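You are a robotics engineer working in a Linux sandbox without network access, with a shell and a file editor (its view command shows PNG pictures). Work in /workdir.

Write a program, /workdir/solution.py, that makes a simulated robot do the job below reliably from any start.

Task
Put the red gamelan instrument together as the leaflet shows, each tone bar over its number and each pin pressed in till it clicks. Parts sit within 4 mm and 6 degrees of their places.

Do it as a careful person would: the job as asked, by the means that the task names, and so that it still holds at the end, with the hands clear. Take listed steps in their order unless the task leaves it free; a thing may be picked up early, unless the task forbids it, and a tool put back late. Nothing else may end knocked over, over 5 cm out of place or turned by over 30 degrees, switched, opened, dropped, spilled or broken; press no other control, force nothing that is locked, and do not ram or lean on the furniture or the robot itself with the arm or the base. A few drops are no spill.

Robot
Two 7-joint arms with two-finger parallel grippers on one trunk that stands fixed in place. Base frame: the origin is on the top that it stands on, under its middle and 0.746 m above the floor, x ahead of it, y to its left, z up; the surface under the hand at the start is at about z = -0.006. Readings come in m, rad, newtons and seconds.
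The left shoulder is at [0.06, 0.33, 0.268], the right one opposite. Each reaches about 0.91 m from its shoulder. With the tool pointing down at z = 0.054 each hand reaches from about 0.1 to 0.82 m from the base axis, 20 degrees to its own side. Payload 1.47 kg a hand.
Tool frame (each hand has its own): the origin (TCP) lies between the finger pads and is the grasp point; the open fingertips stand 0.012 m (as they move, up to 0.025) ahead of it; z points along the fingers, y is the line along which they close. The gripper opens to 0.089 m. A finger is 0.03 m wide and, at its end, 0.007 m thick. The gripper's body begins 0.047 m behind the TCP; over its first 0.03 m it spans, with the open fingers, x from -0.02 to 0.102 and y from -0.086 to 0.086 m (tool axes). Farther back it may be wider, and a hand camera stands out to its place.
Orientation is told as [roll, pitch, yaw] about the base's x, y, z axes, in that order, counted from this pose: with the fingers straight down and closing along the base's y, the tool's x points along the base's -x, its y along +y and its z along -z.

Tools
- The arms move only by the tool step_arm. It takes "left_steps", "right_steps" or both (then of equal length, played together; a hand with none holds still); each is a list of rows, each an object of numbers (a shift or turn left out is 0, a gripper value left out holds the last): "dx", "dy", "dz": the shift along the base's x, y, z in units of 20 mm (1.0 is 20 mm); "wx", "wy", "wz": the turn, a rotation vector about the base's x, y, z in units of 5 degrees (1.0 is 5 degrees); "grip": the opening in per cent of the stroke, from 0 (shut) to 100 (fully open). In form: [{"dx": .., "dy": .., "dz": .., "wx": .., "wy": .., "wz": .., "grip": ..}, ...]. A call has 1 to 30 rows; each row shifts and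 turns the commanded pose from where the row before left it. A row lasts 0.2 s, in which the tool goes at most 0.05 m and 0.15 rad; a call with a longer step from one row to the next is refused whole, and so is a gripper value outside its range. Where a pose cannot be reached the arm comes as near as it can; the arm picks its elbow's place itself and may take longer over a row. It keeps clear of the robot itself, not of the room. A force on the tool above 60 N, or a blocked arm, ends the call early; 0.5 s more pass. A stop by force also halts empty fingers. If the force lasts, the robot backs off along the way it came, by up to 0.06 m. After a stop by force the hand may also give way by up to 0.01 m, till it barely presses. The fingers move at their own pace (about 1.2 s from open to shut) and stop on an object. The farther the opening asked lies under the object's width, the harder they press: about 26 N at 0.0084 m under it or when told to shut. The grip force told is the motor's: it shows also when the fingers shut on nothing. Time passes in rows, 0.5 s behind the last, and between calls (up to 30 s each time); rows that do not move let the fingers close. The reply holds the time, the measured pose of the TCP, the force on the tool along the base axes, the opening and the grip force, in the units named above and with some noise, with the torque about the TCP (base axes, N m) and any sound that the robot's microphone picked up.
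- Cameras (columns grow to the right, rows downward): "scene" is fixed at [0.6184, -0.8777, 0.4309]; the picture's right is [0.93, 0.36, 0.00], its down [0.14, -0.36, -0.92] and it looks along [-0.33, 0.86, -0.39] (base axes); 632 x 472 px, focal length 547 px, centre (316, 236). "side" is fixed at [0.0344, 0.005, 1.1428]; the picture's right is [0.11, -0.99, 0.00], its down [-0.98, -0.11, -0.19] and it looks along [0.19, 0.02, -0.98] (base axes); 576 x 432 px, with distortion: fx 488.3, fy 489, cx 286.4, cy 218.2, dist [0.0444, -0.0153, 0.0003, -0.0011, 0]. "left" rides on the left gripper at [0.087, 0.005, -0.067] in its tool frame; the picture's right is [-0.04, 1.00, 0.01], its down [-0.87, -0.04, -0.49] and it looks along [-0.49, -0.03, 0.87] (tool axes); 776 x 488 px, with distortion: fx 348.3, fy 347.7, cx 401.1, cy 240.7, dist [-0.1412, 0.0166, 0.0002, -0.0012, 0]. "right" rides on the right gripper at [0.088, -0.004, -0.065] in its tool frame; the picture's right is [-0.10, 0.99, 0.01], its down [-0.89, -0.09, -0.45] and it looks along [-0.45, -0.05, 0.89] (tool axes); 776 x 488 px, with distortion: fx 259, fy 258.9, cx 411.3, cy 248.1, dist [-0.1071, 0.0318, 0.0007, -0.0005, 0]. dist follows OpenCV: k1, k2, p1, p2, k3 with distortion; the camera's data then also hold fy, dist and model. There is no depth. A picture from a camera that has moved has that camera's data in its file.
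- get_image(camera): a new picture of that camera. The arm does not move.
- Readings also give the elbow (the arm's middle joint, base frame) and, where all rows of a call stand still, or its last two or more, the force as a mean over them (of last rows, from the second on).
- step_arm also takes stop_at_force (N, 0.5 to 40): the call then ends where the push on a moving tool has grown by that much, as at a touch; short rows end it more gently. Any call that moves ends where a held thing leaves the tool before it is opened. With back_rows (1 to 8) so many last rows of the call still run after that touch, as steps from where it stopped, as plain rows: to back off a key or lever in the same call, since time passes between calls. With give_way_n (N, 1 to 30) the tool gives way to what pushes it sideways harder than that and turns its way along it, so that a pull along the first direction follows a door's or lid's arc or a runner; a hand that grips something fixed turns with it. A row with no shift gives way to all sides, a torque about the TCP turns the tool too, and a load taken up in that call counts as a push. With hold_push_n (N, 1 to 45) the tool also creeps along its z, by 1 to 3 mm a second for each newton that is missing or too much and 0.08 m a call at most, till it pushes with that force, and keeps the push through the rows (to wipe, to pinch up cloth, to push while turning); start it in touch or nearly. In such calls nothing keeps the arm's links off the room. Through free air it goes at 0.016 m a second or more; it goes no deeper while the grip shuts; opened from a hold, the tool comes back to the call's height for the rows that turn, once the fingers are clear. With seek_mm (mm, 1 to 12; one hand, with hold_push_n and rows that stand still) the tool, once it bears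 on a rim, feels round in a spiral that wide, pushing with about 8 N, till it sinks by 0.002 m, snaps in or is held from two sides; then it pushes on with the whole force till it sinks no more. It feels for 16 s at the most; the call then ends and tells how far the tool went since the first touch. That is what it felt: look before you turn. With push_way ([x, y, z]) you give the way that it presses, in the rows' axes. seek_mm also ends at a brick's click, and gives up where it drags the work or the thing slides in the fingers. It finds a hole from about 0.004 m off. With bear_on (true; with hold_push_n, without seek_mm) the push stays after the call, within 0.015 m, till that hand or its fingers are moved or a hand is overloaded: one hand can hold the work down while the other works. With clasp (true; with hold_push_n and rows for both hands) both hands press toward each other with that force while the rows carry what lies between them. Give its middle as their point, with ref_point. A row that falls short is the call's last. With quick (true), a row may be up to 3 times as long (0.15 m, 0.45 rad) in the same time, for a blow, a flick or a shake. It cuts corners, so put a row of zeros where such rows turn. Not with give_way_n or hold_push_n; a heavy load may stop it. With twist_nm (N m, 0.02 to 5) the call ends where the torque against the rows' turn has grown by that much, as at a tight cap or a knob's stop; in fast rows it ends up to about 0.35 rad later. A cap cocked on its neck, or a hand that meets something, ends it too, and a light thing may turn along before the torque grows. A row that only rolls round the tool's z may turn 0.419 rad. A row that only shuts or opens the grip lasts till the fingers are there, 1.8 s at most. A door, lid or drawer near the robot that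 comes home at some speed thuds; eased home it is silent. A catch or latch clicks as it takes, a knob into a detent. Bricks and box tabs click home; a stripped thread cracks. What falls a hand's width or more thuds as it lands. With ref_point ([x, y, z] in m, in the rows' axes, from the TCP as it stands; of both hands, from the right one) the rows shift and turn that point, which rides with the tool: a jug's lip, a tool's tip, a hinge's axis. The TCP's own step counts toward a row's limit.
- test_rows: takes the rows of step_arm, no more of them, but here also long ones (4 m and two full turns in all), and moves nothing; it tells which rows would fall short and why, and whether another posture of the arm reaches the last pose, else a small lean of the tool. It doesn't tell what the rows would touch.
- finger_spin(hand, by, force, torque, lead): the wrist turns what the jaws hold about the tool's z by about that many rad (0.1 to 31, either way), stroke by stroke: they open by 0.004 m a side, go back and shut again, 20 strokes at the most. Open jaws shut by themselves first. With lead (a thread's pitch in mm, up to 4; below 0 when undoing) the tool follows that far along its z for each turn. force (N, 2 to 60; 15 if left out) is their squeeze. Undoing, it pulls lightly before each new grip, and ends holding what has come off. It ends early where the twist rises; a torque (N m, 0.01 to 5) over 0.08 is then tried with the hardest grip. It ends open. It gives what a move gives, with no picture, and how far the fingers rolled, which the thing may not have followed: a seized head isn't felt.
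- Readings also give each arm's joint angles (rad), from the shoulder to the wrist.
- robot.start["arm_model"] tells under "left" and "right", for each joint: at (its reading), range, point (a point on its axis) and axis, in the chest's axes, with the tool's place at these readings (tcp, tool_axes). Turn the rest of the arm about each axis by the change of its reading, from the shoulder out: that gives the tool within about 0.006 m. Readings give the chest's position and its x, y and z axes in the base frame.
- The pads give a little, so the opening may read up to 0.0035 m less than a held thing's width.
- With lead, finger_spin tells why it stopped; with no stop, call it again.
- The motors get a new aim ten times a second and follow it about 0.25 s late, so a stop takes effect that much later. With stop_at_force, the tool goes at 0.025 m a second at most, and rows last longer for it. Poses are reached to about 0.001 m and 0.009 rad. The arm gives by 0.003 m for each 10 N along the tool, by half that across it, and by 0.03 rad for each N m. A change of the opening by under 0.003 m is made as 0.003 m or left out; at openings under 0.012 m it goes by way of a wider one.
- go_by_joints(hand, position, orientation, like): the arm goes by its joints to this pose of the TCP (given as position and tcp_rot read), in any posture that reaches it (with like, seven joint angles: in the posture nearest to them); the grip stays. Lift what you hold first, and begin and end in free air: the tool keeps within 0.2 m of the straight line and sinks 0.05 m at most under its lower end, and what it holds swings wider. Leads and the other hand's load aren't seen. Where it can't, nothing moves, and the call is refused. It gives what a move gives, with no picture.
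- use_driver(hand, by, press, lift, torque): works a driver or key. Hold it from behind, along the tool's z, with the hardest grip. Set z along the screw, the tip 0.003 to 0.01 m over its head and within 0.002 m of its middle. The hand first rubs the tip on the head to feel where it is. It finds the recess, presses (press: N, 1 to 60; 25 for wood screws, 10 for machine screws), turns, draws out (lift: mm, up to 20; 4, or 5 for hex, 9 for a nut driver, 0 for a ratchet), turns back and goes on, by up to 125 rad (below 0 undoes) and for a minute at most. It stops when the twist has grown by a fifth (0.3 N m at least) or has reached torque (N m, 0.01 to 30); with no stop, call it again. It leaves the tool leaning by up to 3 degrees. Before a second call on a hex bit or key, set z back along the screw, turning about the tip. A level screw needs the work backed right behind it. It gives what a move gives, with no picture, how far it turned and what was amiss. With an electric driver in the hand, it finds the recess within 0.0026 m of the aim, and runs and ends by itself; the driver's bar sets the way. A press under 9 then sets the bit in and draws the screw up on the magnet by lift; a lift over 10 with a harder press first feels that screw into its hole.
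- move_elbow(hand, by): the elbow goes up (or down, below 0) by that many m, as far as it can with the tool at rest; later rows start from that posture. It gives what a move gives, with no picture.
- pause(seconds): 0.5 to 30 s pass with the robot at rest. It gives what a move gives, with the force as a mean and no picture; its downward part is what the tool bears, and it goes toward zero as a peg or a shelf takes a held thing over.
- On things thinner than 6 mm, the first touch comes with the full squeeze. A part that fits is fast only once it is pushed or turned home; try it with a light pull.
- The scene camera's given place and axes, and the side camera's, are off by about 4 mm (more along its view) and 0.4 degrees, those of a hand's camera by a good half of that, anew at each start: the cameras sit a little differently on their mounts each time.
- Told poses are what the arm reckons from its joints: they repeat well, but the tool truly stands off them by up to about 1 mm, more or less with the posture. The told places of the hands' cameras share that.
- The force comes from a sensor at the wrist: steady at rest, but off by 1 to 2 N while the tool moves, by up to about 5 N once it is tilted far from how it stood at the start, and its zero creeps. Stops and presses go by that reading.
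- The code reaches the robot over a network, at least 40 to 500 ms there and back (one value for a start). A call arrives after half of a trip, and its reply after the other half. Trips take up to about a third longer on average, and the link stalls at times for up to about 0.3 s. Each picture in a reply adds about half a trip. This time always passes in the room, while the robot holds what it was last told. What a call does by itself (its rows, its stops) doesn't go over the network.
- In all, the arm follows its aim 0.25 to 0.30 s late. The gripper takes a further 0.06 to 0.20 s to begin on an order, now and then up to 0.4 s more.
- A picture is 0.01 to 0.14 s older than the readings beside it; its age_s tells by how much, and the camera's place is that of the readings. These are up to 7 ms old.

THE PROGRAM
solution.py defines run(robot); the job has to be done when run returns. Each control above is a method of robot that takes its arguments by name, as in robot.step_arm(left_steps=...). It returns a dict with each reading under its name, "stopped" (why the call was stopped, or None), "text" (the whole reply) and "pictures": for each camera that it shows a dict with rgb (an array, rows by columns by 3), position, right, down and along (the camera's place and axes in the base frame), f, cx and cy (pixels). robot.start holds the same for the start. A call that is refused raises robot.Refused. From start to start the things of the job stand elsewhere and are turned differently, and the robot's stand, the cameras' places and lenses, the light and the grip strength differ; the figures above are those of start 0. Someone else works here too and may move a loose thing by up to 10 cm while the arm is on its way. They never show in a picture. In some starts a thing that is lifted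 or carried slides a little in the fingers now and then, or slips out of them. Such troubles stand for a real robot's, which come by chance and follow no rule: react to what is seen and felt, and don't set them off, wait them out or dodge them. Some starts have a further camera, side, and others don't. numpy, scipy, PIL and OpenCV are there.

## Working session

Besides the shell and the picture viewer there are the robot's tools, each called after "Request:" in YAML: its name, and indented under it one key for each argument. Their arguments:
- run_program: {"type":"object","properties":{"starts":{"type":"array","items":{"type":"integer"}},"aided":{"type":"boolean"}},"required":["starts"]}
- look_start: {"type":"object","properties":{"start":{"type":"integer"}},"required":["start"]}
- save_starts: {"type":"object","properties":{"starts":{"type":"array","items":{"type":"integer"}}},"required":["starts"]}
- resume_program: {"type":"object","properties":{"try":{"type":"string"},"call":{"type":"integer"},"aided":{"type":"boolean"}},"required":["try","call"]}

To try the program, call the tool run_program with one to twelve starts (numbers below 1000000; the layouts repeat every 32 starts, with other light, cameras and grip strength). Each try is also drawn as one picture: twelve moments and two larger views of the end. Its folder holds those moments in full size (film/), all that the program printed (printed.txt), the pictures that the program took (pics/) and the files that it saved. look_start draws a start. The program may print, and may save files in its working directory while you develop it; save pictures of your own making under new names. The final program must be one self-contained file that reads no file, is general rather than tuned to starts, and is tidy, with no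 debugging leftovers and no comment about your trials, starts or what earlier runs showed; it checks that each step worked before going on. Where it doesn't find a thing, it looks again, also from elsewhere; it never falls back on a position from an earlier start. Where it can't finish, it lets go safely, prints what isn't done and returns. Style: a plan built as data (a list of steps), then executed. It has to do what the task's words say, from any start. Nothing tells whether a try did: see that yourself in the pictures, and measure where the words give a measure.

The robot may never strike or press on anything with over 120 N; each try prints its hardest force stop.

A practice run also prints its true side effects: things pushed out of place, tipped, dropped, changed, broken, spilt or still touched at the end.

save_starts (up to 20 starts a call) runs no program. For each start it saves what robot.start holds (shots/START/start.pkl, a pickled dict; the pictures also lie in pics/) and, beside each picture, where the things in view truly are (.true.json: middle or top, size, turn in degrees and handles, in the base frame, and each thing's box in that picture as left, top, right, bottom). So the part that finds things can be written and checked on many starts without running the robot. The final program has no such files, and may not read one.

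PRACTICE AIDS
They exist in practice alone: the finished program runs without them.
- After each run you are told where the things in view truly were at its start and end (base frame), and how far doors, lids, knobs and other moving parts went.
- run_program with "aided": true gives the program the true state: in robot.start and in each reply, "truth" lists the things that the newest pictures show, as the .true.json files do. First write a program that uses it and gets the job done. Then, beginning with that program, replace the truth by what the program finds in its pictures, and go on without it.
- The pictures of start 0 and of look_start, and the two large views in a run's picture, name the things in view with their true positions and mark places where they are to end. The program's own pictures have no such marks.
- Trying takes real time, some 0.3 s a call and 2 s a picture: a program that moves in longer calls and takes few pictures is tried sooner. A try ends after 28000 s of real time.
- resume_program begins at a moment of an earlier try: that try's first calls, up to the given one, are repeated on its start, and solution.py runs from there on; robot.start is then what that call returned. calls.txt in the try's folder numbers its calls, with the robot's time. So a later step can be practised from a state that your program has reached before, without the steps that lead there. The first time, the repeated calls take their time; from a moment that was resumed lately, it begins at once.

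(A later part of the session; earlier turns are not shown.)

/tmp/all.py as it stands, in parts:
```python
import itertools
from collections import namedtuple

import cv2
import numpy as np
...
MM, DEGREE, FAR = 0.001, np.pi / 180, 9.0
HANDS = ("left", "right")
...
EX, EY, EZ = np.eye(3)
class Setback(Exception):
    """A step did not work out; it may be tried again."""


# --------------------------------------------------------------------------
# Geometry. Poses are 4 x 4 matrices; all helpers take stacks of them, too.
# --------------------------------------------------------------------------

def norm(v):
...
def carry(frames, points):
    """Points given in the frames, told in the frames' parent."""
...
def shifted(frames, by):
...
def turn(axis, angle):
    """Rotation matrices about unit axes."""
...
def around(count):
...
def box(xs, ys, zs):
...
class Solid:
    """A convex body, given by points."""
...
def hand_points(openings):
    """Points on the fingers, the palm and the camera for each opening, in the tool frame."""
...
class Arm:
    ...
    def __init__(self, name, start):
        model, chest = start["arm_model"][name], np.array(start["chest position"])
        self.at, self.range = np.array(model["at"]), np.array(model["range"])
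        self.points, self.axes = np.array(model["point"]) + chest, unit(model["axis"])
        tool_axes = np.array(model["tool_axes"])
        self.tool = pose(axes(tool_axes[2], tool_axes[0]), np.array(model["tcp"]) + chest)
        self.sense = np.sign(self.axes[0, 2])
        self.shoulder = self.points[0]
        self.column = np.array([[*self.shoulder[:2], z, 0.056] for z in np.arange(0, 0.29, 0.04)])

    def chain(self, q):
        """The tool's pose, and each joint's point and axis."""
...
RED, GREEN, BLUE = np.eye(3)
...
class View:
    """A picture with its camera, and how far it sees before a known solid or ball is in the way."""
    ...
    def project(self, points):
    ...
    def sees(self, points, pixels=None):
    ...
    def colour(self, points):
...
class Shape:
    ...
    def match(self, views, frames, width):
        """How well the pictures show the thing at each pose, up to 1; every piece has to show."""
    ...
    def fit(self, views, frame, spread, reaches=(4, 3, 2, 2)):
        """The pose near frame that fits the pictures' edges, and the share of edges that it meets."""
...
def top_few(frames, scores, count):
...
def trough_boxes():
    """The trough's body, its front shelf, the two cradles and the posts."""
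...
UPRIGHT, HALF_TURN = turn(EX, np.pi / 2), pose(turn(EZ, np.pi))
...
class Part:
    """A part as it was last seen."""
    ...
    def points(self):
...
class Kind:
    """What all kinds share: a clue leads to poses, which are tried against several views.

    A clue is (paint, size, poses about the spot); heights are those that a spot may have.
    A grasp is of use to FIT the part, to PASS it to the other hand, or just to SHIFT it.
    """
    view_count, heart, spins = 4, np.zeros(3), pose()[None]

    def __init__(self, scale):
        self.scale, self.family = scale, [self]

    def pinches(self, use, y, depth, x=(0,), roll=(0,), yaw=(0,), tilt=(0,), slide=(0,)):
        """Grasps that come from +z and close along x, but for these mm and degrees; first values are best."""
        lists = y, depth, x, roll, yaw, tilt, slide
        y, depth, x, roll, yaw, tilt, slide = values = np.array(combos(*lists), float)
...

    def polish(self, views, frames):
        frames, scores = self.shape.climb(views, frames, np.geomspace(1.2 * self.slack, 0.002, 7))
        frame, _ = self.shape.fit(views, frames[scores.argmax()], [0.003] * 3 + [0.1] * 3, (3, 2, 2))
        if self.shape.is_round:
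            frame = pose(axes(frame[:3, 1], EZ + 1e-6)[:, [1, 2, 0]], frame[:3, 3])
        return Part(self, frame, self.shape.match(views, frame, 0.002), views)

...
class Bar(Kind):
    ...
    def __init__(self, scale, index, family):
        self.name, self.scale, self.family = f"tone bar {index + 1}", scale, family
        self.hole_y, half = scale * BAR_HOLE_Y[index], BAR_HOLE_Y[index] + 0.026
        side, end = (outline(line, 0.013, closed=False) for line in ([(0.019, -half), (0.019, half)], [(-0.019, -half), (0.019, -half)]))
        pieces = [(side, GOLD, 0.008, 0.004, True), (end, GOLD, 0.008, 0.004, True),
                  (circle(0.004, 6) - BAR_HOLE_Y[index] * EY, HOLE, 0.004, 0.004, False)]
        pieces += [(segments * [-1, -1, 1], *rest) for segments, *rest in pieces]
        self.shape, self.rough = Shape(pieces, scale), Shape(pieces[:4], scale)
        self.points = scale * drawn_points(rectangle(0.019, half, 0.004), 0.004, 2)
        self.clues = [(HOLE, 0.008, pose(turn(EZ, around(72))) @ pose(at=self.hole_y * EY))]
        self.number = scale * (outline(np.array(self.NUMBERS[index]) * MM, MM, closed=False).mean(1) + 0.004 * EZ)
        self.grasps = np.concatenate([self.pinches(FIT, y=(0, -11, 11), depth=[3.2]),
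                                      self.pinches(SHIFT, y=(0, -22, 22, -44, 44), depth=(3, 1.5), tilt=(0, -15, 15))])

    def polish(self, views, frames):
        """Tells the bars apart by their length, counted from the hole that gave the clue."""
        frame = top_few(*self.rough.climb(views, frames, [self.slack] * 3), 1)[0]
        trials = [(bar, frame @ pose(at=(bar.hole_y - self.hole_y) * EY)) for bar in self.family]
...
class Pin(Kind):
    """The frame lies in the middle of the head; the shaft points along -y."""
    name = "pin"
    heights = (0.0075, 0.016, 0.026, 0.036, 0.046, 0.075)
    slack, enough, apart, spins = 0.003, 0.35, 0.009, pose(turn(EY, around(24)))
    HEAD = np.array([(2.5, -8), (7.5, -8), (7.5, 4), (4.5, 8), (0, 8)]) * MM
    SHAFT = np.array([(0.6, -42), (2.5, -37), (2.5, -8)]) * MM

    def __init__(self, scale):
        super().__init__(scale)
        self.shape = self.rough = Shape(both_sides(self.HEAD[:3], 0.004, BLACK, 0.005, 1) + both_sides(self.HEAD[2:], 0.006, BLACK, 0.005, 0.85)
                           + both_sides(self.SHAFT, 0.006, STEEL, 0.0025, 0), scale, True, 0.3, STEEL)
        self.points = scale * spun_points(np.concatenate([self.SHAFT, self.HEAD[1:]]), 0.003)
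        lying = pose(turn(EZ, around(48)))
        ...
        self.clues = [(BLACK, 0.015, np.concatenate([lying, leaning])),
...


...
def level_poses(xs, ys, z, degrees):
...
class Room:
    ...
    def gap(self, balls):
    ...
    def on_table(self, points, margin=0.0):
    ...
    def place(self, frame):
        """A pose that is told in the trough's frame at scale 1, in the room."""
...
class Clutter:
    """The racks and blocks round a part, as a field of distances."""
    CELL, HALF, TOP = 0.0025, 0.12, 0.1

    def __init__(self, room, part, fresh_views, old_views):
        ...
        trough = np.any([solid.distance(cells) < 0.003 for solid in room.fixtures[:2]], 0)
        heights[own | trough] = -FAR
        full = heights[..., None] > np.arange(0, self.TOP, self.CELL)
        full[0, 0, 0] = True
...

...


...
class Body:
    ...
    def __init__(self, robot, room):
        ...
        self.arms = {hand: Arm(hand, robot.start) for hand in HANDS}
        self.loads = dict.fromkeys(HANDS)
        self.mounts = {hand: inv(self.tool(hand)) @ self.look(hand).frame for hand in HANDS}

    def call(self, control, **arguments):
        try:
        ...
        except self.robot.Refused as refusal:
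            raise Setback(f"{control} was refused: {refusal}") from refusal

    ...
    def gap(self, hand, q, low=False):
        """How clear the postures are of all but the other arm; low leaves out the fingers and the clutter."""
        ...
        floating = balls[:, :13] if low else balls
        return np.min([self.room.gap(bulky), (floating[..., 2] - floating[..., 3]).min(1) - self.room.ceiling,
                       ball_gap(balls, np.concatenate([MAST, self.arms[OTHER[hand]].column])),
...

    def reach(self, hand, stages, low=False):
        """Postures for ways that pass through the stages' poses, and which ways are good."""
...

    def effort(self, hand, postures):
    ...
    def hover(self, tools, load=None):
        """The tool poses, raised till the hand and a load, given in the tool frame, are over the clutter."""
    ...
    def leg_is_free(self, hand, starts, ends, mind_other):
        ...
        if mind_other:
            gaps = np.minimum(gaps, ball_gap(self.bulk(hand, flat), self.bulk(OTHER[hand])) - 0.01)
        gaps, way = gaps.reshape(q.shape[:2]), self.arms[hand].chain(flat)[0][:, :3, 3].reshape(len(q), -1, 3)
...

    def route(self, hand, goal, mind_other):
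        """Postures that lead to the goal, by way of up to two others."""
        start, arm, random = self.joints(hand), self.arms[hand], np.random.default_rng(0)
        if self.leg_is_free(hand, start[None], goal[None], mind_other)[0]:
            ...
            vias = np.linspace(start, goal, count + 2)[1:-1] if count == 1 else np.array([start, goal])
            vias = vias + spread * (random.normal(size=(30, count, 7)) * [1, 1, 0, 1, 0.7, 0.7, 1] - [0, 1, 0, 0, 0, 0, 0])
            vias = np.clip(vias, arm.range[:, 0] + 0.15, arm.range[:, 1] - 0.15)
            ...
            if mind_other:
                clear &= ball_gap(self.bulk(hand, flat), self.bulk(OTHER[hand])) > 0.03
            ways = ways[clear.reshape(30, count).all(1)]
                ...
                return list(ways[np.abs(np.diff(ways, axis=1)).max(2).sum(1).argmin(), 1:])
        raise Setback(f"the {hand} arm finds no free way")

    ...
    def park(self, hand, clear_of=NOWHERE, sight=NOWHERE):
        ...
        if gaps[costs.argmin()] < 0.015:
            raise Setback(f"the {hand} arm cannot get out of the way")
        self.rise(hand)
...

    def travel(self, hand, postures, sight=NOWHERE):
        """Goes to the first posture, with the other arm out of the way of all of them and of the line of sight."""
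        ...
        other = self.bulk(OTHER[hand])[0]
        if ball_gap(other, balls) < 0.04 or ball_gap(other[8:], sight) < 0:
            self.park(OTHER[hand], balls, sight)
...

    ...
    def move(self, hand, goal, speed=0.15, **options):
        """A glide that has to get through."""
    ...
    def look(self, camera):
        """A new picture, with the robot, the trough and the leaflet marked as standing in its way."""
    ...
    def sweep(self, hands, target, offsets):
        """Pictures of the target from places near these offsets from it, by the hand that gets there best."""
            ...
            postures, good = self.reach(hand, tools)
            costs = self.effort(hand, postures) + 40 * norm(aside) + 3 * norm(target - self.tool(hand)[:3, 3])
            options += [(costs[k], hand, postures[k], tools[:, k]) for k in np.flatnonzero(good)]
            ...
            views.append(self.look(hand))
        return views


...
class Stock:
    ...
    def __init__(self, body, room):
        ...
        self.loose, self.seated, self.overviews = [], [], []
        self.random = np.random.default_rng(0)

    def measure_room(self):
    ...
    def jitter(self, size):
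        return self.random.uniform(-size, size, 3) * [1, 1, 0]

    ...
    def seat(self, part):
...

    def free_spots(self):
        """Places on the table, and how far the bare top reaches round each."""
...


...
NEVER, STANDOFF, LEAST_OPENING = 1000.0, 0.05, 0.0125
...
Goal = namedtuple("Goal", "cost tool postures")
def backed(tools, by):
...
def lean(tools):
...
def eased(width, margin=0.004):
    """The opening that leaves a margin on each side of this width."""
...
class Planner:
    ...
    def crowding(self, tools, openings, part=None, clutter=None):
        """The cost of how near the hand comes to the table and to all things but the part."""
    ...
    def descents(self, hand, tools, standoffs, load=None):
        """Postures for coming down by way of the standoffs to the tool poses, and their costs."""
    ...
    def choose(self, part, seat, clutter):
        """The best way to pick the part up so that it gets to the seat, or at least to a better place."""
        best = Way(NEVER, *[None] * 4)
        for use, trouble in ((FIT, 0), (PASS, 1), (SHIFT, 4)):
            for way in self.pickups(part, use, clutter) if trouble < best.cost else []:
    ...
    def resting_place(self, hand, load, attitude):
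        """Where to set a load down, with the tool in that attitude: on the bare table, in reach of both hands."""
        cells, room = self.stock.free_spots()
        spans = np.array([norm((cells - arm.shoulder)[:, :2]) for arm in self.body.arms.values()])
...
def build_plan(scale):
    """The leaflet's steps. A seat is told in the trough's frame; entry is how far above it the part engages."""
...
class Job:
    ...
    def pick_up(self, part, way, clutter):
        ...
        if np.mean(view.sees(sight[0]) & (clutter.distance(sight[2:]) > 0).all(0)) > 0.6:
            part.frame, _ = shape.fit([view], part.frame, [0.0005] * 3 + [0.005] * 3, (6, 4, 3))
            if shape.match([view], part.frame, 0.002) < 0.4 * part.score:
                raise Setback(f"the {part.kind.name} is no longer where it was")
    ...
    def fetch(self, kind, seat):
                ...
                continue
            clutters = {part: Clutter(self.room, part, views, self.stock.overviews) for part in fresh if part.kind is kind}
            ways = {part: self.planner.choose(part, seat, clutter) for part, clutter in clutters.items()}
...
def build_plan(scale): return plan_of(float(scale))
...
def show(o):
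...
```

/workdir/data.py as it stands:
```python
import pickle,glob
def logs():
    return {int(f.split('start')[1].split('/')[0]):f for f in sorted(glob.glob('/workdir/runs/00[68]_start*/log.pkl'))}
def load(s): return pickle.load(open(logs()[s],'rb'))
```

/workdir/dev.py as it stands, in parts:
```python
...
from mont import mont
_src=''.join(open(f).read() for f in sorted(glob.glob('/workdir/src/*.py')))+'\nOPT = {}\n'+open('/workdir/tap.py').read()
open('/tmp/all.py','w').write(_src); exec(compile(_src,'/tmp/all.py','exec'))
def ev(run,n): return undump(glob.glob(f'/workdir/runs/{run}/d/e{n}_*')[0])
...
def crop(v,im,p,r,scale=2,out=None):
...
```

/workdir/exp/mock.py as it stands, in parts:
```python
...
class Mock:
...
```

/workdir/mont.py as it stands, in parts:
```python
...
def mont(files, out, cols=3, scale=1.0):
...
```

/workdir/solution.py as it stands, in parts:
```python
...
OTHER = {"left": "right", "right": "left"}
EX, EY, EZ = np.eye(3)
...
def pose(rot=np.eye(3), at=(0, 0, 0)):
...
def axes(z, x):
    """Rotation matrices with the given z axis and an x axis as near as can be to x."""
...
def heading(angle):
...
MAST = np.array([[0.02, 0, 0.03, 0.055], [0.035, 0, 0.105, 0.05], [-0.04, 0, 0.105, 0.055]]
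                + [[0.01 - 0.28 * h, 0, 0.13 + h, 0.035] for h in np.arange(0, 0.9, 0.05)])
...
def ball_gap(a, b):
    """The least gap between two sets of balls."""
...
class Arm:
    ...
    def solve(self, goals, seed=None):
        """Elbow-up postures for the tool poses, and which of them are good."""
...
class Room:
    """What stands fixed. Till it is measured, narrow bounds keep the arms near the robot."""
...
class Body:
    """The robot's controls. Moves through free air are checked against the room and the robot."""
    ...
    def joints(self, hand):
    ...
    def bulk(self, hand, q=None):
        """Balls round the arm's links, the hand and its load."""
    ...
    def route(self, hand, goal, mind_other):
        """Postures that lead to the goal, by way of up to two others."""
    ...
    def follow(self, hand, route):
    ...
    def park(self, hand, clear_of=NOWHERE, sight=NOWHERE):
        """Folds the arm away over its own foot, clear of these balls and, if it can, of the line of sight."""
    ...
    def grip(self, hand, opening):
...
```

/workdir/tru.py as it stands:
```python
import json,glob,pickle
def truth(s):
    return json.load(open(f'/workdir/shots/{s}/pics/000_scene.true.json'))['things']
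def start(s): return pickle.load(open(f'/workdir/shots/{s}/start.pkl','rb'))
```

```bash
cd /workdir && cat > exp/e5.py <<'E'
import pickle
def run(robot):
    np.set_printoptions(precision=3,suppress=True)
    room=Room(); b=Body(robot,room); out=open('out.txt','w'); log=[]
    def gaps(h,q):
        B=b.bulk(h,q[None]); o=OTHER[h]
        return np.r_[ball_gap(B,MAST),ball_gap(B,b.arms[o].column),ball_gap(B,b.bulk(o)),ball_gap(B[:,12:],b.arms[h].column),ball_gap(B[:,12:],B[:,:5])]
    b.park('left'); b.park('right'); b.grip('left',0.045); b.grip('right',0.045)
    for h,c,ang,r0 in (('right',(0.06,0.33),-1.0,0.27),('right',(0.02,0),-0.3,0.24),('right',(0.06,-0.33),0.5,0.32)):
        for roll in (0.35,np.pi/2,np.pi-0.35,-np.pi/2):
            d=heading(np.array(ang)); T=lambda r: pose(axes(-EZ,heading(np.array(ang+roll))),np.r_[c,0.18]+r*d)
            q,ok=b.arms[h].solve(T(r0)[None])
            try: b.follow(h,b.route(h,q[0],True))
            except Setback as e: print('start',e,file=out); continue
            for r in np.arange(r0-0.15,r0,0.01):
                q,ok=b.arms[h].solve(T(r)[None],b.joints(h))
                if gaps(h,q[0]).min()<0.003: continue
                try: b.follow(h,[q[0]]); break
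                except Setback as e: pass
            print(c,round(roll,1),'joints ok at',round(r,3),gaps(h,b.joints(h)),file=out)
            t=robot.test_rows(**{h+'_steps':[{'dx':-0.25*d[0],'dy':-0.25*d[1]}]*30}); print('   ',t['text'][:420],file=out)
            t=robot.test_rows(**{h+'_steps':[{'dz':-1.9}]*4+[{'dx':-0.25*d[0],'dy':-0.25*d[1]}]*26}); print('   low',t['text'][:220],file=out)
    print(list(t),file=out); out.close()
E
cat src/[0-6]*.py exp/e5.py > solution.py
```

```text
(no output)
```

Request:
run_program:
  starts: [2]
  aided: true

```text
start 2: the program ran to its end; ended at 80 s after 75 calls; force stops 0; side effects: none; picture: runs/010_start2/film.png
truly, at the start (base frame, m): saron trough middle [0.288, -0.2, 0.033], turned -90.0 degrees; tone bar middle [0.29, -0.572, 0.018], turned 173.0 degrees; tone bar middle [0.36, 0.205, 0.017], turned -2.0 degrees; tone bar middle [0.142, 0.169, 0.017], turned -174.0 degrees; tone bar middle [0.271, 0.205, 0.017], turned 17.0 degrees; tone bar middle [0.367, -0.591, 0.018], turned -2.0 degrees; tone bar middle [0.213, 0.192, 0.017], turned -169.0 degrees; tone bar middle [0.222, -0.561, 0.018], turned 158.0 degrees; end scroll middle [0.537, 0.119, 0.014], turned -29.0 degrees; end scroll middle [0.578, -0.488, 0.014], turned -79.0 degrees; wooden mallet middle [0.45, -0.589, 0.023], turned -98.0 degrees; bar pin middle [0.505, -0.161, 0.001], turned -121.0 degrees; bar pin middle [0.503, -0.226, 0.001], turned 82.0 degrees; bar pin middle [0.515, -0.069, 0.001], turned 104.0 degrees; bar pin middle [0.416, -0.076, 0.001], turned 140.0 degrees; bar pin middle [0.458, -0.34, 0.001], turned 14.0 degrees
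truly, at the end (base frame, m): saron trough middle [0.288, -0.2, 0.033], turned -90.0 degrees; tone bar middle [0.29, -0.572, 0.018], turned 173.0 degrees; tone bar middle [0.36, 0.205, 0.017], turned -2.0 degrees; tone bar middle [0.142, 0.169, 0.017], turned -174.0 degrees; tone bar middle [0.271, 0.205, 0.017], turned 17.0 degrees; tone bar middle [0.367, -0.591, 0.018], turned -2.0 degrees; tone bar middle [0.213, 0.192, 0.017], turned -169.0 degrees; tone bar middle [0.222, -0.561, 0.018], turned 158.0 degrees; end scroll middle [0.537, 0.119, 0.014], turned -29.0 degrees; end scroll middle [0.578, -0.488, 0.014], turned -79.0 degrees; wooden mallet middle [0.45, -0.589, 0.023], turned -98.0 degrees; bar pin middle [0.505, -0.161, 0.001], turned -121.0 degrees; bar pin middle [0.503, -0.226, 0.001], turned 82.0 degrees; bar pin middle [0.515, -0.069, 0.001], turned 104.0 degrees; bar pin middle [0.416, -0.076, 0.001], turned 140.0 degrees; bar pin middle [0.458, -0.34, 0.001], turned 14.0 degrees
```

```bash
cd /workdir && cat runs/010_start2/out.txt | cut -c1-330
```

```text
(0.06, 0.33) 0.3 joints ok at 0.19 [0.125 0.068 0.115 0.384 0.356]
    right hand would fall short: row 2, 3, 4, 5, 6, 7, 8, 9, 10, 11, 12, 13, 14, 15, 16, 17, 18, 19, 20, 21, 22, 23, 24, 25, 26, 27, 28, 29, 30 (row 2: the arm would meet the other arm; short by 0.005 m and 0.0 rad; no clear posture reaches the last pose from here)
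   low right hand would fall short: row 10, 11, 12, 13, 14, 15, 16, 17, 18, 19, 20, 21, 22, 23, 24, 25, 26, 27, 28, 29, 30 (row 10: the arm would meet the other arm; short by 0.005 m and 0.0 rad; no clear posture reaches the la
(0.06, 0.33) 1.6 joints ok at 0.19 [0.137 0.058 0.114 0.395 0.356]
    right hand would fall short: row 2, 3, 4, 5, 6, 7, 8, 9, 10, 11, 12, 13, 14, 15, 16, 17, 18, 19, 20, 21, 22, 23, 24, 25, 26, 27, 28, 29, 30 (row 2: the arm would meet the other arm; short by 0.005 m and 0.0 rad; no clear posture reaches the last pose from here)
   low right hand would fall short: row 10, 11, 12, 13, 14, 15, 16, 17, 18, 19, 20, 21, 22, 23, 24, 25, 26, 27, 28, 29, 30 (row 10: the arm would meet the other arm; short by 0.005 m and 0.0 rad; no clear posture reaches the la
(0.06, 0.33) 2.8 joints ok at 0.2 [0.131 0.038 0.084 0.383 0.349]
    right hand would fall short: row 2, 3, 4, 5, 6, 7, 8, 9, 10, 11, 12, 13, 14, 15, 16, 17, 18, 19, 20, 21, 22, 23, 24, 25, 26, 27, 28, 29, 30 (row 2: the arm would meet the other arm; short by 0.005 m and 0.0 rad; no clear posture reaches the last pose from here)
   low right hand would fall short: row 11, 12, 13, 14, 15, 16, 17, 18, 19, 20, 21, 22, 23, 24, 25, 26, 27, 28, 29, 30 (row 11: the arm would meet the robot's body; short by 0.004 m and 0.0 rad; no clear posture reaches the las
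(0.06, 0.33) -1.6 joints ok at 0.19 [0.1   0.057 0.114 0.369 0.335]
    right hand would fall short: row 2, 3, 4, 5, 6, 7, 8, 9, 10, 11, 12, 13, 14, 15, 16, 17, 18, 19, 20, 21, 22, 23, 24, 25, 26, 27, 28, 29, 30 (row 2: the arm would meet the other arm; short by 0.005 m and 0.0 rad; no clear posture reaches the last pose from here)
   low right hand would fall short: row 10, 11, 12, 13, 14, 15, 16, 17, 18, 19, 20, 21, 22, 23, 24, 25, 26, 27, 28, 29, 30 (row 10: the arm would meet the other arm; short by 0.005 m and 0.0 rad; no clear posture reaches the la
(0.02, 0) 0.3 joints ok at 0.09 [0.025 0.227 0.223 0.176 0.179]
    right hand would fall short: row 16, 17, 18, 19, 20, 21, 22, 23, 24, 25, 26, 27, 28, 29, 30 (row 16: the arm would meet the robot's body; short by 0.004 m and 0.0 rad; no clear posture reaches the last pose from here)
   low right hand would fall short: row 12, 13, 14, 15, 16, 17, 18, 19, 20, 21, 22, 23, 24, 25, 26, 27, 28, 29, 30 (row 12: the arm would meet the robot's body; short by 0.005 m and 0.0 rad; no clear posture reaches the last po
(0.02, 0) 1.6 joints ok at 0.09 [0.01  0.196 0.222 0.183 0.181]
    right hand would fall short: row 12, 13, 14, 15, 16, 17, 18, 19, 20, 21, 22, 23, 24, 25, 26, 27, 28, 29, 30 (row 12: the arm would meet the robot's body; short by 0.005 m and 0.0 rad; no clear posture reaches the last pose from here)
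   low right hand would fall short: row 6, 7, 8, 9, 10, 11, 12, 13, 14, 15, 16, 17, 18, 19, 20, 21, 22, 23, 24, 25, 26, 27, 28, 29, 30 (row 6: the arm would meet the robot's body; short by 0.005 m and 0.0 rad; no clear posture 
(0.02, 0) 2.8 joints ok at 0.09 [0.006 0.22  0.222 0.183 0.18 ]
    right hand would fall short: row 17, 18, 19, 20, 21, 22, 23, 24, 25, 26, 27, 28, 29, 30 (row 17: the arm would meet the robot's body; short by 0.003 m and 0.0 rad; no clear posture reaches the last pose from here)
   low right hand would fall short: row 5, 6, 7, 8, 9, 10, 11, 12, 13, 14, 15, 16, 17, 18, 19, 20, 21, 22, 23, 24, 25, 26, 27, 28, 29, 30 (row 5: the arm would meet the robot's body; short by 0.005 m and 0.0 rad; no clear postu
(0.02, 0) -1.6 joints ok at 0.09 [0.011 0.239 0.223 0.134 0.105]
    right hand would fall short: row 12, 13, 14, 15, 16, 17, 18, 19, 20, 21, 22, 23, 24, 25, 26, 27, 28, 29, 30 (row 12: the arm would meet the robot's body; short by 0.005 m and 0.0 rad; no clear posture reaches the last pose from here)
   low right hand would fall short: row 6, 7, 8, 9, 10, 11, 12, 13, 14, 15, 16, 17, 18, 19, 20, 21, 22, 23, 24, 25, 26, 27, 28, 29, 30 (row 6: the arm would meet the robot's body; short by 0.005 m and 0.0 rad; no clear posture 
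(0.06, -0.33) 0.3 joints ok at 0.17 [0.189 0.469 0.456 0.048 0.063]
    right hand would fall short: row 11, 12, 13, 14, 15, 16, 17, 18, 19, 20, 21, 22, 23, 24, 25, 26, 27, 28, 29, 30 (row 11: the arm would meet the robot's body; short by 0.005 m and 0.0 rad; no clear posture reaches the last pose from here)
   low right hand would fall short: row 4, 5, 6, 7, 8, 9, 10, 11, 12, 13, 14, 15, 16, 17, 18, 19, 20, 21, 22, 23, 24, 25, 26, 27, 28, 29, 30 (row 4: joint 2, 4 at its end (1 is at the shoulder); short by 0.01 m and 0.0 rad; no 
(0.06, -0.33) 1.6 joints ok at 0.17 [0.188 0.426 0.45  0.038 0.054]
    right hand would fall short: row 9, 10, 11, 12, 13, 14, 15, 16, 17, 18, 19, 20, 21, 22, 23, 24, 25, 26, 27, 28, 29, 30 (row 9: the arm would meet the robot's body; short by 0.005 m and 0.0 rad; no clear posture reaches the last pose from here)
   low right hand would fall short: row 4, 5, 6, 7, 8, 9, 10, 11, 12, 13, 14, 15, 16, 17, 18, 19, 20, 21, 22, 23, 24, 25, 26, 27, 28, 29, 30 (row 4: joint 2, 4 at its end (1 is at the shoulder); short by 0.01 m and 0.0 rad; no 
(0.06, -0.33) 2.8 joints ok at 0.18 [0.19  0.462 0.454 0.018 0.012]
    right hand would fall short: row 4, 5, 6, 7, 8, 9, 10, 11, 12, 13, 14, 15, 16, 17, 18, 19, 20, 21, 22, 23, 24, 25, 26, 27, 28, 29, 30 (row 4: the arm would meet the robot's body; short by 0.005 m and 0.0 rad; no clear posture reaches the last pose from here)
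   low right hand would fall short: row 5, 6, 7, 8, 9, 10, 11, 12, 13, 14, 15, 16, 17, 18, 19, 20, 21, 22, 23, 24, 25, 26, 27, 28, 29, 30 (row 5: the arm would meet the robot's body; short by 0.004 m and 0.0 rad; no clear postu
(0.06, -0.33) -1.6 joints ok at 0.17 [0.188 0.474 0.456 0.037 0.051]
    right hand would fall short: row 9, 10, 11, 12, 13, 14, 15, 16, 17, 18, 19, 20, 21, 22, 23, 24, 25, 26, 27, 28, 29, 30 (row 9: the arm would meet the robot's body; short by 0.005 m and 0.0 rad; no clear posture reaches the last pose from here)
   low right hand would fall short: row 4, 5, 6, 7, 8, 9, 10, 11, 12, 13, 14, 15, 16, 17, 18, 19, 20, 21, 22, 23, 24, 25, 26, 27, 28, 29, 30 (row 4: joint 2, 4 at its end (1 is at the shoulder); short by 0.01 m and 0.0 rad; no 
['stopped', 'text', 'right hand would fall short', 'truth', 'pictures']
```

```bash
cd /workdir && cat > ed.py <<'E'
def sub(p,a,b,n=1):
    p='/workdir/'+p if p.endswith('.py') else __import__('glob').glob(f'/workdir/src/*{p}.py')[0]; s=open(p).read()
    assert s.count(a)>=1,('missing',a); assert n==0 or s.count(a)==n,('count',s.count(a),a); open(p,'w').write(s.replace(a,b))
def span(p,a,b,new):
    p=__import__('glob').glob(f'/workdir/src/*{p}.py')[0]; s=open(p).read(); i=s.index(a); j=s.index(b,i+1) if b else len(s); open(p,'w').write(s[:i]+new+s[j:])
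E
python3 - <<'E'
from ed import *
sub('arm','''for z in np.arange(0, 0.29, 0.04)])
''','''for z in np.arange(0, 0.29, 0.04)])
        self.berth = np.concatenate([self.column, [[*self.shoulder, 0.125]]])
''')
span('body','        return np.min([self.room.gap(bulky)','    def reach(','''        own = np.minimum(ball_gap(front, self.arms[hand].column), ball_gap(front, upper_arm))
        return np.min([self.room.gap(bulky), (floating[..., 2] - floating[..., 3]).min(1) - self.room.ceiling,
                       ball_gap(balls, np.concatenate([MAST, self.arms[OTHER[hand]].berth])), own - 0.015], 0)

''')
sub('body','ball_gap(other, balls) < 0.04','ball_gap(other, balls) < 0.075')
sub('body','self.bulk(OTHER[hand])) - 0.01)','self.bulk(OTHER[hand])) - 0.05)')
sub('body','self.bulk(OTHER[hand])) > 0.03','self.bulk(OTHER[hand])) > 0.07')
span('body','            costs = self.effort(hand, postures) + 40','','''            costs = (self.effort(hand, postures) + 40 * norm(aside) + self.random.random(len(good)) * 0.4
                     + 10 * max(norm((target - self.arms[hand].shoulder)[:2]), 0.45))
            options += [(costs[k], hand, postures[k], tools[:, k]) for k in top_few(np.flatnonzero(good), -costs[good], 2)]
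        for _, hand, postures, tools in sorted(options, key=lambda option: option[0]):
            with suppress(NoWay):
                self.travel(hand, postures, np.linspace([*target, 0.12], [*(target + np.mean(offsets, 0)), 0.07], 5))
                views = [self.look(hand)]
                for tool in tools[1:]:
                    self.move(hand, tool)
                    views.append(self.look(hand))
                return views
        raise NoWay("no camera gets a view of the place")


''')
sub('body','raise Setback(f"{control} was refused','raise NoWay(f"{control} was refused')
sub('body','raise Setback(f"the {hand} arm finds no','raise NoWay(f"the {hand} arm finds no')
sub('body','raise Setback(f"the {hand} arm cannot get','raise NoWay(f"the {hand} arm cannot get')
sub('body','start, arm, random = self.joints(hand), self.arms[hand], np.random.default_rng(0)','start, arm = self.joints(hand), self.arms[hand]')
sub('body','spread * (random.normal','spread * (self.random.normal')
sub('body','''        self.loads = dict.fromkeys(HANDS)
''','''        self.loads, self.random = dict.fromkeys(HANDS), np.random.default_rng(0)
''')
sub('geometry','''tried again."""
''','''tried again."""


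class NoWay(Setback):
    """An arm cannot get to where it was to go."""
''')
sub('geometry','import namedtuple\n','import namedtuple\nfrom contextlib import suppress\n')
sub('stock','''        self.random = np.random.default_rng(0)
''','')
sub('stock','self.random.uniform','self.body.random.uniform')
span('stock','            try:\n','        return views\n','''            with suppress(NoWay):
                views += self.body.sweep(HANDS, np.append(self.room.trough[:2, 3], self.room.table_z) + tile, [height * EZ])
''')
span('stock','    def free_spots','','''    def elbow_room(self, points):
        """How far the bare table top reaches round each of the points."""
        steps = np.arange(-0.9, 0.9, 0.005)
        cells = box(steps, steps, [self.room.table_z]).reshape(len(steps), len(steps), 3)
        bare = np.any([view.sees(cells) & (view.colour(cells) @ (GREEN - RED) > 0.15) for view in self.overviews], 0)
        bare = ndimage.binary_closing(bare) & self.room.on_table(cells, 0.03)
        for part in self.loose:
            bare[tuple(np.searchsorted(steps[:-1], part.points[:, :2].T - 0.0025))] = False
        return ndimage.map_coordinates(0.005 * ndimage.distance_transform_edt(bare), (points[..., :2].T + 0.9) / 0.005, order=1).T


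''')
span('planner','        cells, room = self.stock.free_spots()','','''        tips = hand_points(np.array([0.018]))[0]
        lowest = carry(pose(attitude), np.concatenate([load.points, tips]))[:, 2].min()
        tools = level_poses(np.arange(0.1, 0.7, 0.02), np.arange(-0.7, 0.7, 0.025), self.room.table_z - lowest, range(0, 360, 20))
        tools = tools @ pose(attitude)
        footprint = np.concatenate([load.points[::len(load.points) // 30], box((-0.02, 0.02), (-0.035, 0, 0.035), [0.02])])
        room = self.stock.elbow_room(carry(tools, footprint)).min(1)
        spans = np.array([norm(tools[:, :2, 3] - arm.shoulder[:2]) for arm in self.body.arms.values()])
        costs = NEVER * (room < 0.008) + 0.06 / (room + MM) + 2 * spans.max(0) + 60 * np.maximum(np.abs(spans - 0.46) - 0.21, 0).sum(0)
        best = np.argsort(costs)[:400]
        postures, extra = self.descents(hand, tools[best], shifted(tools[best], STANDOFF * EZ), load.points)
        costs = costs[best] + extra
        return Goal(costs.min(), tools[best][costs.argmin()], postures[costs.argmin()])


''')
sub('kinds','view_count, heart, spins = 4, np.zeros(3), pose()[None]','view_count, heart, spins, shift_cost = 4, np.zeros(3), pose()[None], 12')
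sub('kinds','slack, enough, apart, spins = 0.003, 0.35, 0.009, pose(turn(EY, around(24)))','slack, enough, apart = 0.003, 0.35, 0.009\n    spins, shift_cost = pose(turn(EY, around(24))), 4')
sub('planner','(SHIFT, 4))','(SHIFT, part.kind.shift_cost))')
span('kinds','        self.grasps = np.concatenate([self.pinches(FIT, y=(0, -11','    def polish','''        self.grasps = np.concatenate(
            [self.pinches(FIT, y=(0, -11, 11), depth=[3]), self.pinches(SHIFT, y=(0, -22, 22, -40, 40), depth=(3, 1.5))]
            + [self.pinches(use, y=(0, -11, 11), depth=(depth, depth - 2), tilt=[side * tilt])
               for use in (FIT, SHIFT) for side in (1, -1) for tilt, depth in ((15, 0.5), (28, -3), (40, -7))])

''')
sub('job','Clutter(self.room, part, views, self.stock.overviews) for','Clutter(self.room, part, views, self.stock.overviews) for')
sub('room','''        heights[own | trough] = -FAR
''','''        heights[own | trough | isinstance(part.kind, Bar)] = -FAR
''')
sub('room','"""The racks and blocks round a part, as a field of distances."""','"""The wooden stands and blocks round a part, as a field of distances. A bar lies above its rack."""')
sub('job','''            if shape.match([view], part.frame, 0.002) < 0.4 * part.score:''','''            if share < 0.35:''')
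sub('job','part.frame, _ = shape.fit([view]','part.frame, share = shape.fit([view]')
E
cat > exp/plan_all.py <<'E'
# plans picks on all layouts from the true poses
from dev import *
import tru
exec(open('/workdir/exp/mock.py').read().split('for n in range(32)')[0])
tot={}
for n in ([int(a) for a in sys.argv[1:]] or range(32)):
    m=Mock(n); job=Job(m); room=job.room; T=tru.truth(n); t=T[0]; t0=time.time()
    room.scale=sc=t['size'][0]/.49; room.table_z=t['foot_top_z'][0]; room.trough=pose(turn(EZ,t['yaw']*DEGREE),[*t['centre'][:2],room.table_z+.0555*sc])@pose(at=.025*sc*EY)
    room.table=pose(at=room.trough[:3,3]+[.015,0,-.055]); room.space=Solid(carry(room.table, box((-1.1,.42), (-0.95,.73), (-1, 2)))); room.leaflet=Solid(carry(room.trough,np.concatenate([box((-.18,.18),(.26,.4),[-.06]),box((-.18,.18),[.41],[.21])])))
    room.fixtures=[Solid(carry(room.trough,sc*c)) for c in trough_boxes()]+[room.leaflet]+[Solid(box((-0.078, 0.078), (-0.078, 0.078), (-0.03, 0.012)) + [*arm.shoulder[:2], 0]) for arm in job.body.arms.values()]
    plan=build_plan(sc); P=[]
    for i,t in enumerate(T[1:16]):
        st=plan[[0,1,2,3,4,5,6,14,15,16,7,13,10,9,11][i]]; R=turn(EZ,t['yaw']*DEGREE); mid=np.zeros(3)
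        if i in(7,8): R=R if t['tilt']>45 else R@UPRIGHT; mid=np.array([-11,25,0])*MM*sc
        if i==9: R=R@turn(EZ,-np.pi/2)
        P.append((Part(st.kind,pose(R,t['centre']-R@mid)),st))
    job.stock.loose=[p for p,_ in P]; s=''
    for p,st in P:
        w=job.planner.choose(p,room.place(st.seat),None)
        s+=' NONE' if not w.hand else f" {w.hand[0]}{'FPS'[w.grasp['use']]}{w.cost:.0f}"+('/%d'%np.degrees(lean(p.frame@w.grasp['tool'])+.001) if lean(p.frame@w.grasp['tool'])>.05 else '')
        if isinstance(p.kind,Bar): job.stock.loose.remove(p); job.stock.seat(Part(p.kind,room.place(st.seat)))
    print(n,s,f'({time.time()-t0:.0f}s)',flush=True)
E
./py exp/plan_all.py $(seq 0 15) > /tmp/o1 2>&1 & ./py exp/plan_all.py $(seq 16 31) > /tmp/o2 2>&1; wait; cat /tmp/o1 /tmp/o2
```

```text
0  rF2/15 lF3/28 rF1 lF0 lF2/15 lF0 rF2/28 lP1 rF0 rF0 lP1 lS4 lP1 rP1 rS7 (9s)
1  lS13/15 lF1 lF1 lF1 lF1 lF2/15 lF1 lF0 rP1 rF0 lS4 rP1 lP1 lP3 rP1 (7s)
2  rF1 lF0 rF2/15 lF1 rF1 rF1 rF1 lP1 rS12 rF3 lP1 rS4 lP1 lP2/10 rP2 (7s)
3  rS12 lF2/15 rF0 lF1 lF1 lF1 lF1 lF0 rP1 rF1 lS4 lS5 NONE lP1 rP1 (8s)
4  lF0 rF1/15 lF1 lF2/15 lF0 rF0 rF3/28 lF0 rP1 rF0 lP1 lP2 rP1 rS5 rP1 (6s)
5  rS13/15 lF1 lF1 lF1 lF1 lF1 lF1 lS12 rP2 rF0 rS6 lP4 lP1 rP1 lP2 (9s)
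6  rF1 lF2/15 lF2/15 rF0 lF1 lF1 lF1 lS12 rS12 rF1 lS4 lP2/10 lP1 lP1 lP1 (7s)
7  lS13/15 lF0 rF0 rF2/28 lF1 lF2/15 rF4/40 lP1 rP1 rF0 rP1 rP1 lP1 rP1 lS5 (6s)
8  lF1 rF2/15 lF1 lF2/15 lF1 lF1 rF2/28 lS12 rP1 rF0 lP1 lP1 lP1 rP1 lS4 (6s)
9  rF1 rF1 rF1 lF1 rF2/28 lF3/40 rF1 lF0 lS20/25 rF1 rS5 rP2 rP3 rP1 rP1 (6s)
10  lF1 lF3/40 rF0 rF0 rF2/15 rF2/15 lF0 lP1 rF0 rF1 lP1 NONE lP2 rS4 lP1 (6s)
11  lF1 lF1 lF1 lF1 lF1 lF1 lF1 lS12 rP1 rF0 NONE lP1 rS5 lP2 lP2 (7s)
12  lF2/15 lF1 rF1 lF1 lF1 lF1 lF1 lS12 lP1 rF1/10 lS4 rP1 rP1 rS4 lP1 (8s)
13  rF1 lF0 lF0 rF0 rF1 rF1 rF1 lP1 rF0 rF3 rP1 lS4 rS5 NONE rP3/10 (8s)
14  lF1 rF1 lF0 NONE rF1 rF1 rF2/15 rF0 rS12 rF0 rP1 lP2/10 lP1 rP1 rP1 (5s)
15  lF1 rF0 lF1 rF0 lF1 lF1 rF0 lS12 rP1 rF0 lP1 lP2 lP1 rP1 lP1 (5s)
16  lF0 rF1 rF2/15 rF1 rF0 lF0 rF1 lF0 rS12 rF3 lP2 rS4 rS4 lP1 lP1 (8s)
17  rF1 rF0 rF0 lF0 lF0 rF1 rF1 lP1 NONE rF3 rP2 lP1 lP4/10 lS4 rP2 (8s)
18  rF1 lS13/15 lF2/28 lF1 lF1 lF2/15 lF1 lS12 rP1 rF0 lS5 rP1 lP2/10 lP1 rP1 (7s)
19  rF1 lF4/40 rF1 rF2/15 rS12 lS12 rF2/15 lP1 rF0 rS12 lS5 lS4 rP1 NONE rS4 (8s)
20  rF0 lF1 rF1 lF2/15 lF1 lF4/40 rF0 lS16/25 rF0 rF0 lP3/10 lP2 rP2 lS5 lP1 (5s)
21  lS13/15 rF2/15 lF1 lF1 rF0 lF0 rF3/40 lP2 rP1 rF0 rP1 lP2 lP2 rP1 rP1 (6s)
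22  rF1 lS13/15 lF1 lF1 NONE rF2/28 lF2/15 lS12 NONE rF1 rS4 lP2 rP1 lP2 rP1 (7s)
23  lF1 lF1 lF2/15 rF0 lF1 lF1 lF1 lS12 rF0 rF1 lP2 lP1 lP4 rP1 lP2 (7s)
24  lF1 lF1 lF1 lF1 lF1 lF1 rF1 lS12 rP1 rF0 rS4 lP2 NONE lS4 lS4 (9s)
25  lF0 lF3/28 rF2/15 rF1 lF1 rS13/28 lF2/15 lF0 rS12 rF1 lP1 rP1 lP1 rP1 lP3/10 (6s)
26  rS12 lF1 rF0 lF1 lF2 lF1 rF0 lS12 lP1 rF1/10 lS4 lP1 lP4/10 lP4 rP1 (8s)
27  rF1 lF0 lF0 lF3/28 rF1 rS12 rS13/28 lF0 rS12 rF3 lS4 rS5 lP1 lP1 rP1 (8s)
28  lF1 lF2/15 rF1 rF1 lF1 rF0 lF1 lS12 rP1 rF1 lS4 rP1 lP1 lP3/10 lS4 (7s)
29  lF1 rF1 lF1 lF1 lF3/28 rF1 rF4/40 lS14/25 rF0 rF0 lP1 rP1 lS4 rS4 lS4 (7s)
30  rF1 rF2/15 rF1 rF1 rF1 rF1 rF2/15 lF0 rF0 rF0 lP1 rP1 rP1 lP1 rP1 (4s)
31  lF1 rF2/15 lF1 lF1 rF3/28 lF1 lF1 lS12 rP1 rF0 lS4 lP1 lP1 rP1 lP1 (6s)
```

```bash
cd /workdir && python3 - <<'E'
from ed import *
sub('exp/plan_all.py',"        if isinstance(p.kind,Bar): job","""        if not w.hand and os.environ.get('WHY'):
            b=job.body; g=p.kind.grasps; g=g[lean(p.frame@g['tool'])<0.8]; tools=p.frame@g['tool']; c=job.planner.crowding(tools,eased(g['width']),p); tools=tools[c<NEVER]
            print(' ',n,show(p),len(g),len(tools))
            for h in HANDS:
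                if not len(tools): break
                o=[]; alls=True
                for T_ in (b.hover(backed(tools,STANDOFF)),backed(tools,STANDOFF),tools):
                    q,ok=b.arms[h].solve(T_); gp=b.gap(h,q,len(o)>0); o.append(f'{ok.sum()} {(ok&(gp>.004)).sum()} {1e3*np.max(gp[ok],initial=-1):.0f}'); alls=alls&ok&(gp>.004)
                print('    ',h,o,alls.sum())
        if isinstance(p.kind,Bar): job""")
E
export WHY=1; ./py exp/plan_all.py 3 10 11 13 14 > /tmp/o1 2>&1 & ./py exp/plan_all.py 17 19 22 24 > /tmp/o2 2>&1; wait; cat /tmp/o1 /tmp/o2 | grep '^ '
```

```text
  3 <pin [637.428 481.528   1.   ] 1.00> 3020 0
  10 <pin [99.489  2.423  6.   ] 1.00> 3020 948
     left ['841 496 30', '819 71 18', '680 0 -11'] 0
     right ['845 489 30', '812 71 18', '666 0 -10'] 0
  11 <pin [185.93  306.295   1.   ] 1.00> 3020 790
     left ['115 68 30', '4 4 33', '0 0 -1000'] 0
     right ['736 0 -9', '740 64 17', '740 51 19'] 0
  13 <pin [  76.283 -218.095    1.   ] 1.00> 3020 642
     left ['599 0 -1', '599 9 24', '599 12 22'] 0
     right ['152 32 30', '11 11 43', '0 0 -1000'] 0
  14 <tone bar 4 [ 85. 174.  22.] 1.00> 170 170
     left ['76 8 14', '48 12 30', '24 0 -9'] 0
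     right ['146 8 11', '122 2 6', '146 14 16'] 0
  17 <scroll [ 171.654 -285.566   10.   ] 1.00> 104 66
     left ['43 0 -55', '43 0 -14', '47 0 0'] 0
     right ['22 3 9', '1 1 23', '0 0 -1000'] 0
  19 <pin [  72.497 -170.38    -2.   ] 1.00> 3020 810
     left ['762 4 10', '762 123 38', '762 124 43'] 4
     right ['255 215 30', '15 15 47', '1 1 29'] 1
  22 <tone bar 5 [ 174. -287.   23.] 1.00> 170 170
     left ['37 0 -28', '53 0 -0', '59 6 5'] 0
     right ['128 32 24', '44 32 23', '20 0 -2'] 0
  22 <scroll [  15.48  -133.145   17.   ] 1.00> 104 104
     left ['104 12 22', '104 8 24', '104 8 20'] 0
     right ['88 71 30', '32 0 -2', '32 0 -1'] 0
  24 <pin [152.518 296.711   2.   ] 1.00> 3020 114
     left ['16 0 -14', '0 0 -1000', '0 0 -1000'] 0
     right ['101 0 -55', '101 0 -12', '101 0 -13'] 0
```

```bash
cd /workdir && cat > /tmp/m.py <<'E'
from dev import *
import tru
ims=[]
def balls_on(v,B,c,r,sc=3):
    im=cv2.resize(np.clip(v.rgb[...,::-1]**0.7*5.2,0,255).astype(np.uint8),None,fx=sc,fy=sc,interpolation=cv2.INTER_CUBIC)
    for b in B:
        R=axes(b[:3]-v.eye,EX+.01); P=v.project(b[:3]+b[3]*heading(around(30))@R.T)*sc
        if P.min()>-500: cv2.polylines(im,[P.astype(np.int32)],True,(255,0,255),1)
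    return crop(v,im,np.array(c),r,sc,380)
M=np.array([[0.02, 0, 0.025, 0.05], [0.035, 0, 0.1, 0.04], [-0.04, 0, 0.1, 0.045]]+ [[0.012 - 0.28 * h, 0, 0.13 + h, 0.028] for h in np.arange(0.02, 0.9, 0.04)])
for s in (0,9,17,28):
    st=tru.start(s); ims.append(balls_on(View('scene',st['pictures']['scene'],[],MAST),M,(0,0,0.12),0.17))
c=ev('009_start12',10); b=c['job'].body
for v in c['args'][1]: ims.append(balls_on(v,M[:6],(0.02,0,0.06),0.12))
c=ev('009_start2',20); b=c['job'].body; v=c['args'][1][2]
ims.append(balls_on(v,b.arms['left'].column,(0.06,0.33,0.03),0.13))
mont(ims,'v/a.png',4)
E
./py /tmp/m.py
```

```text
(no output)
```

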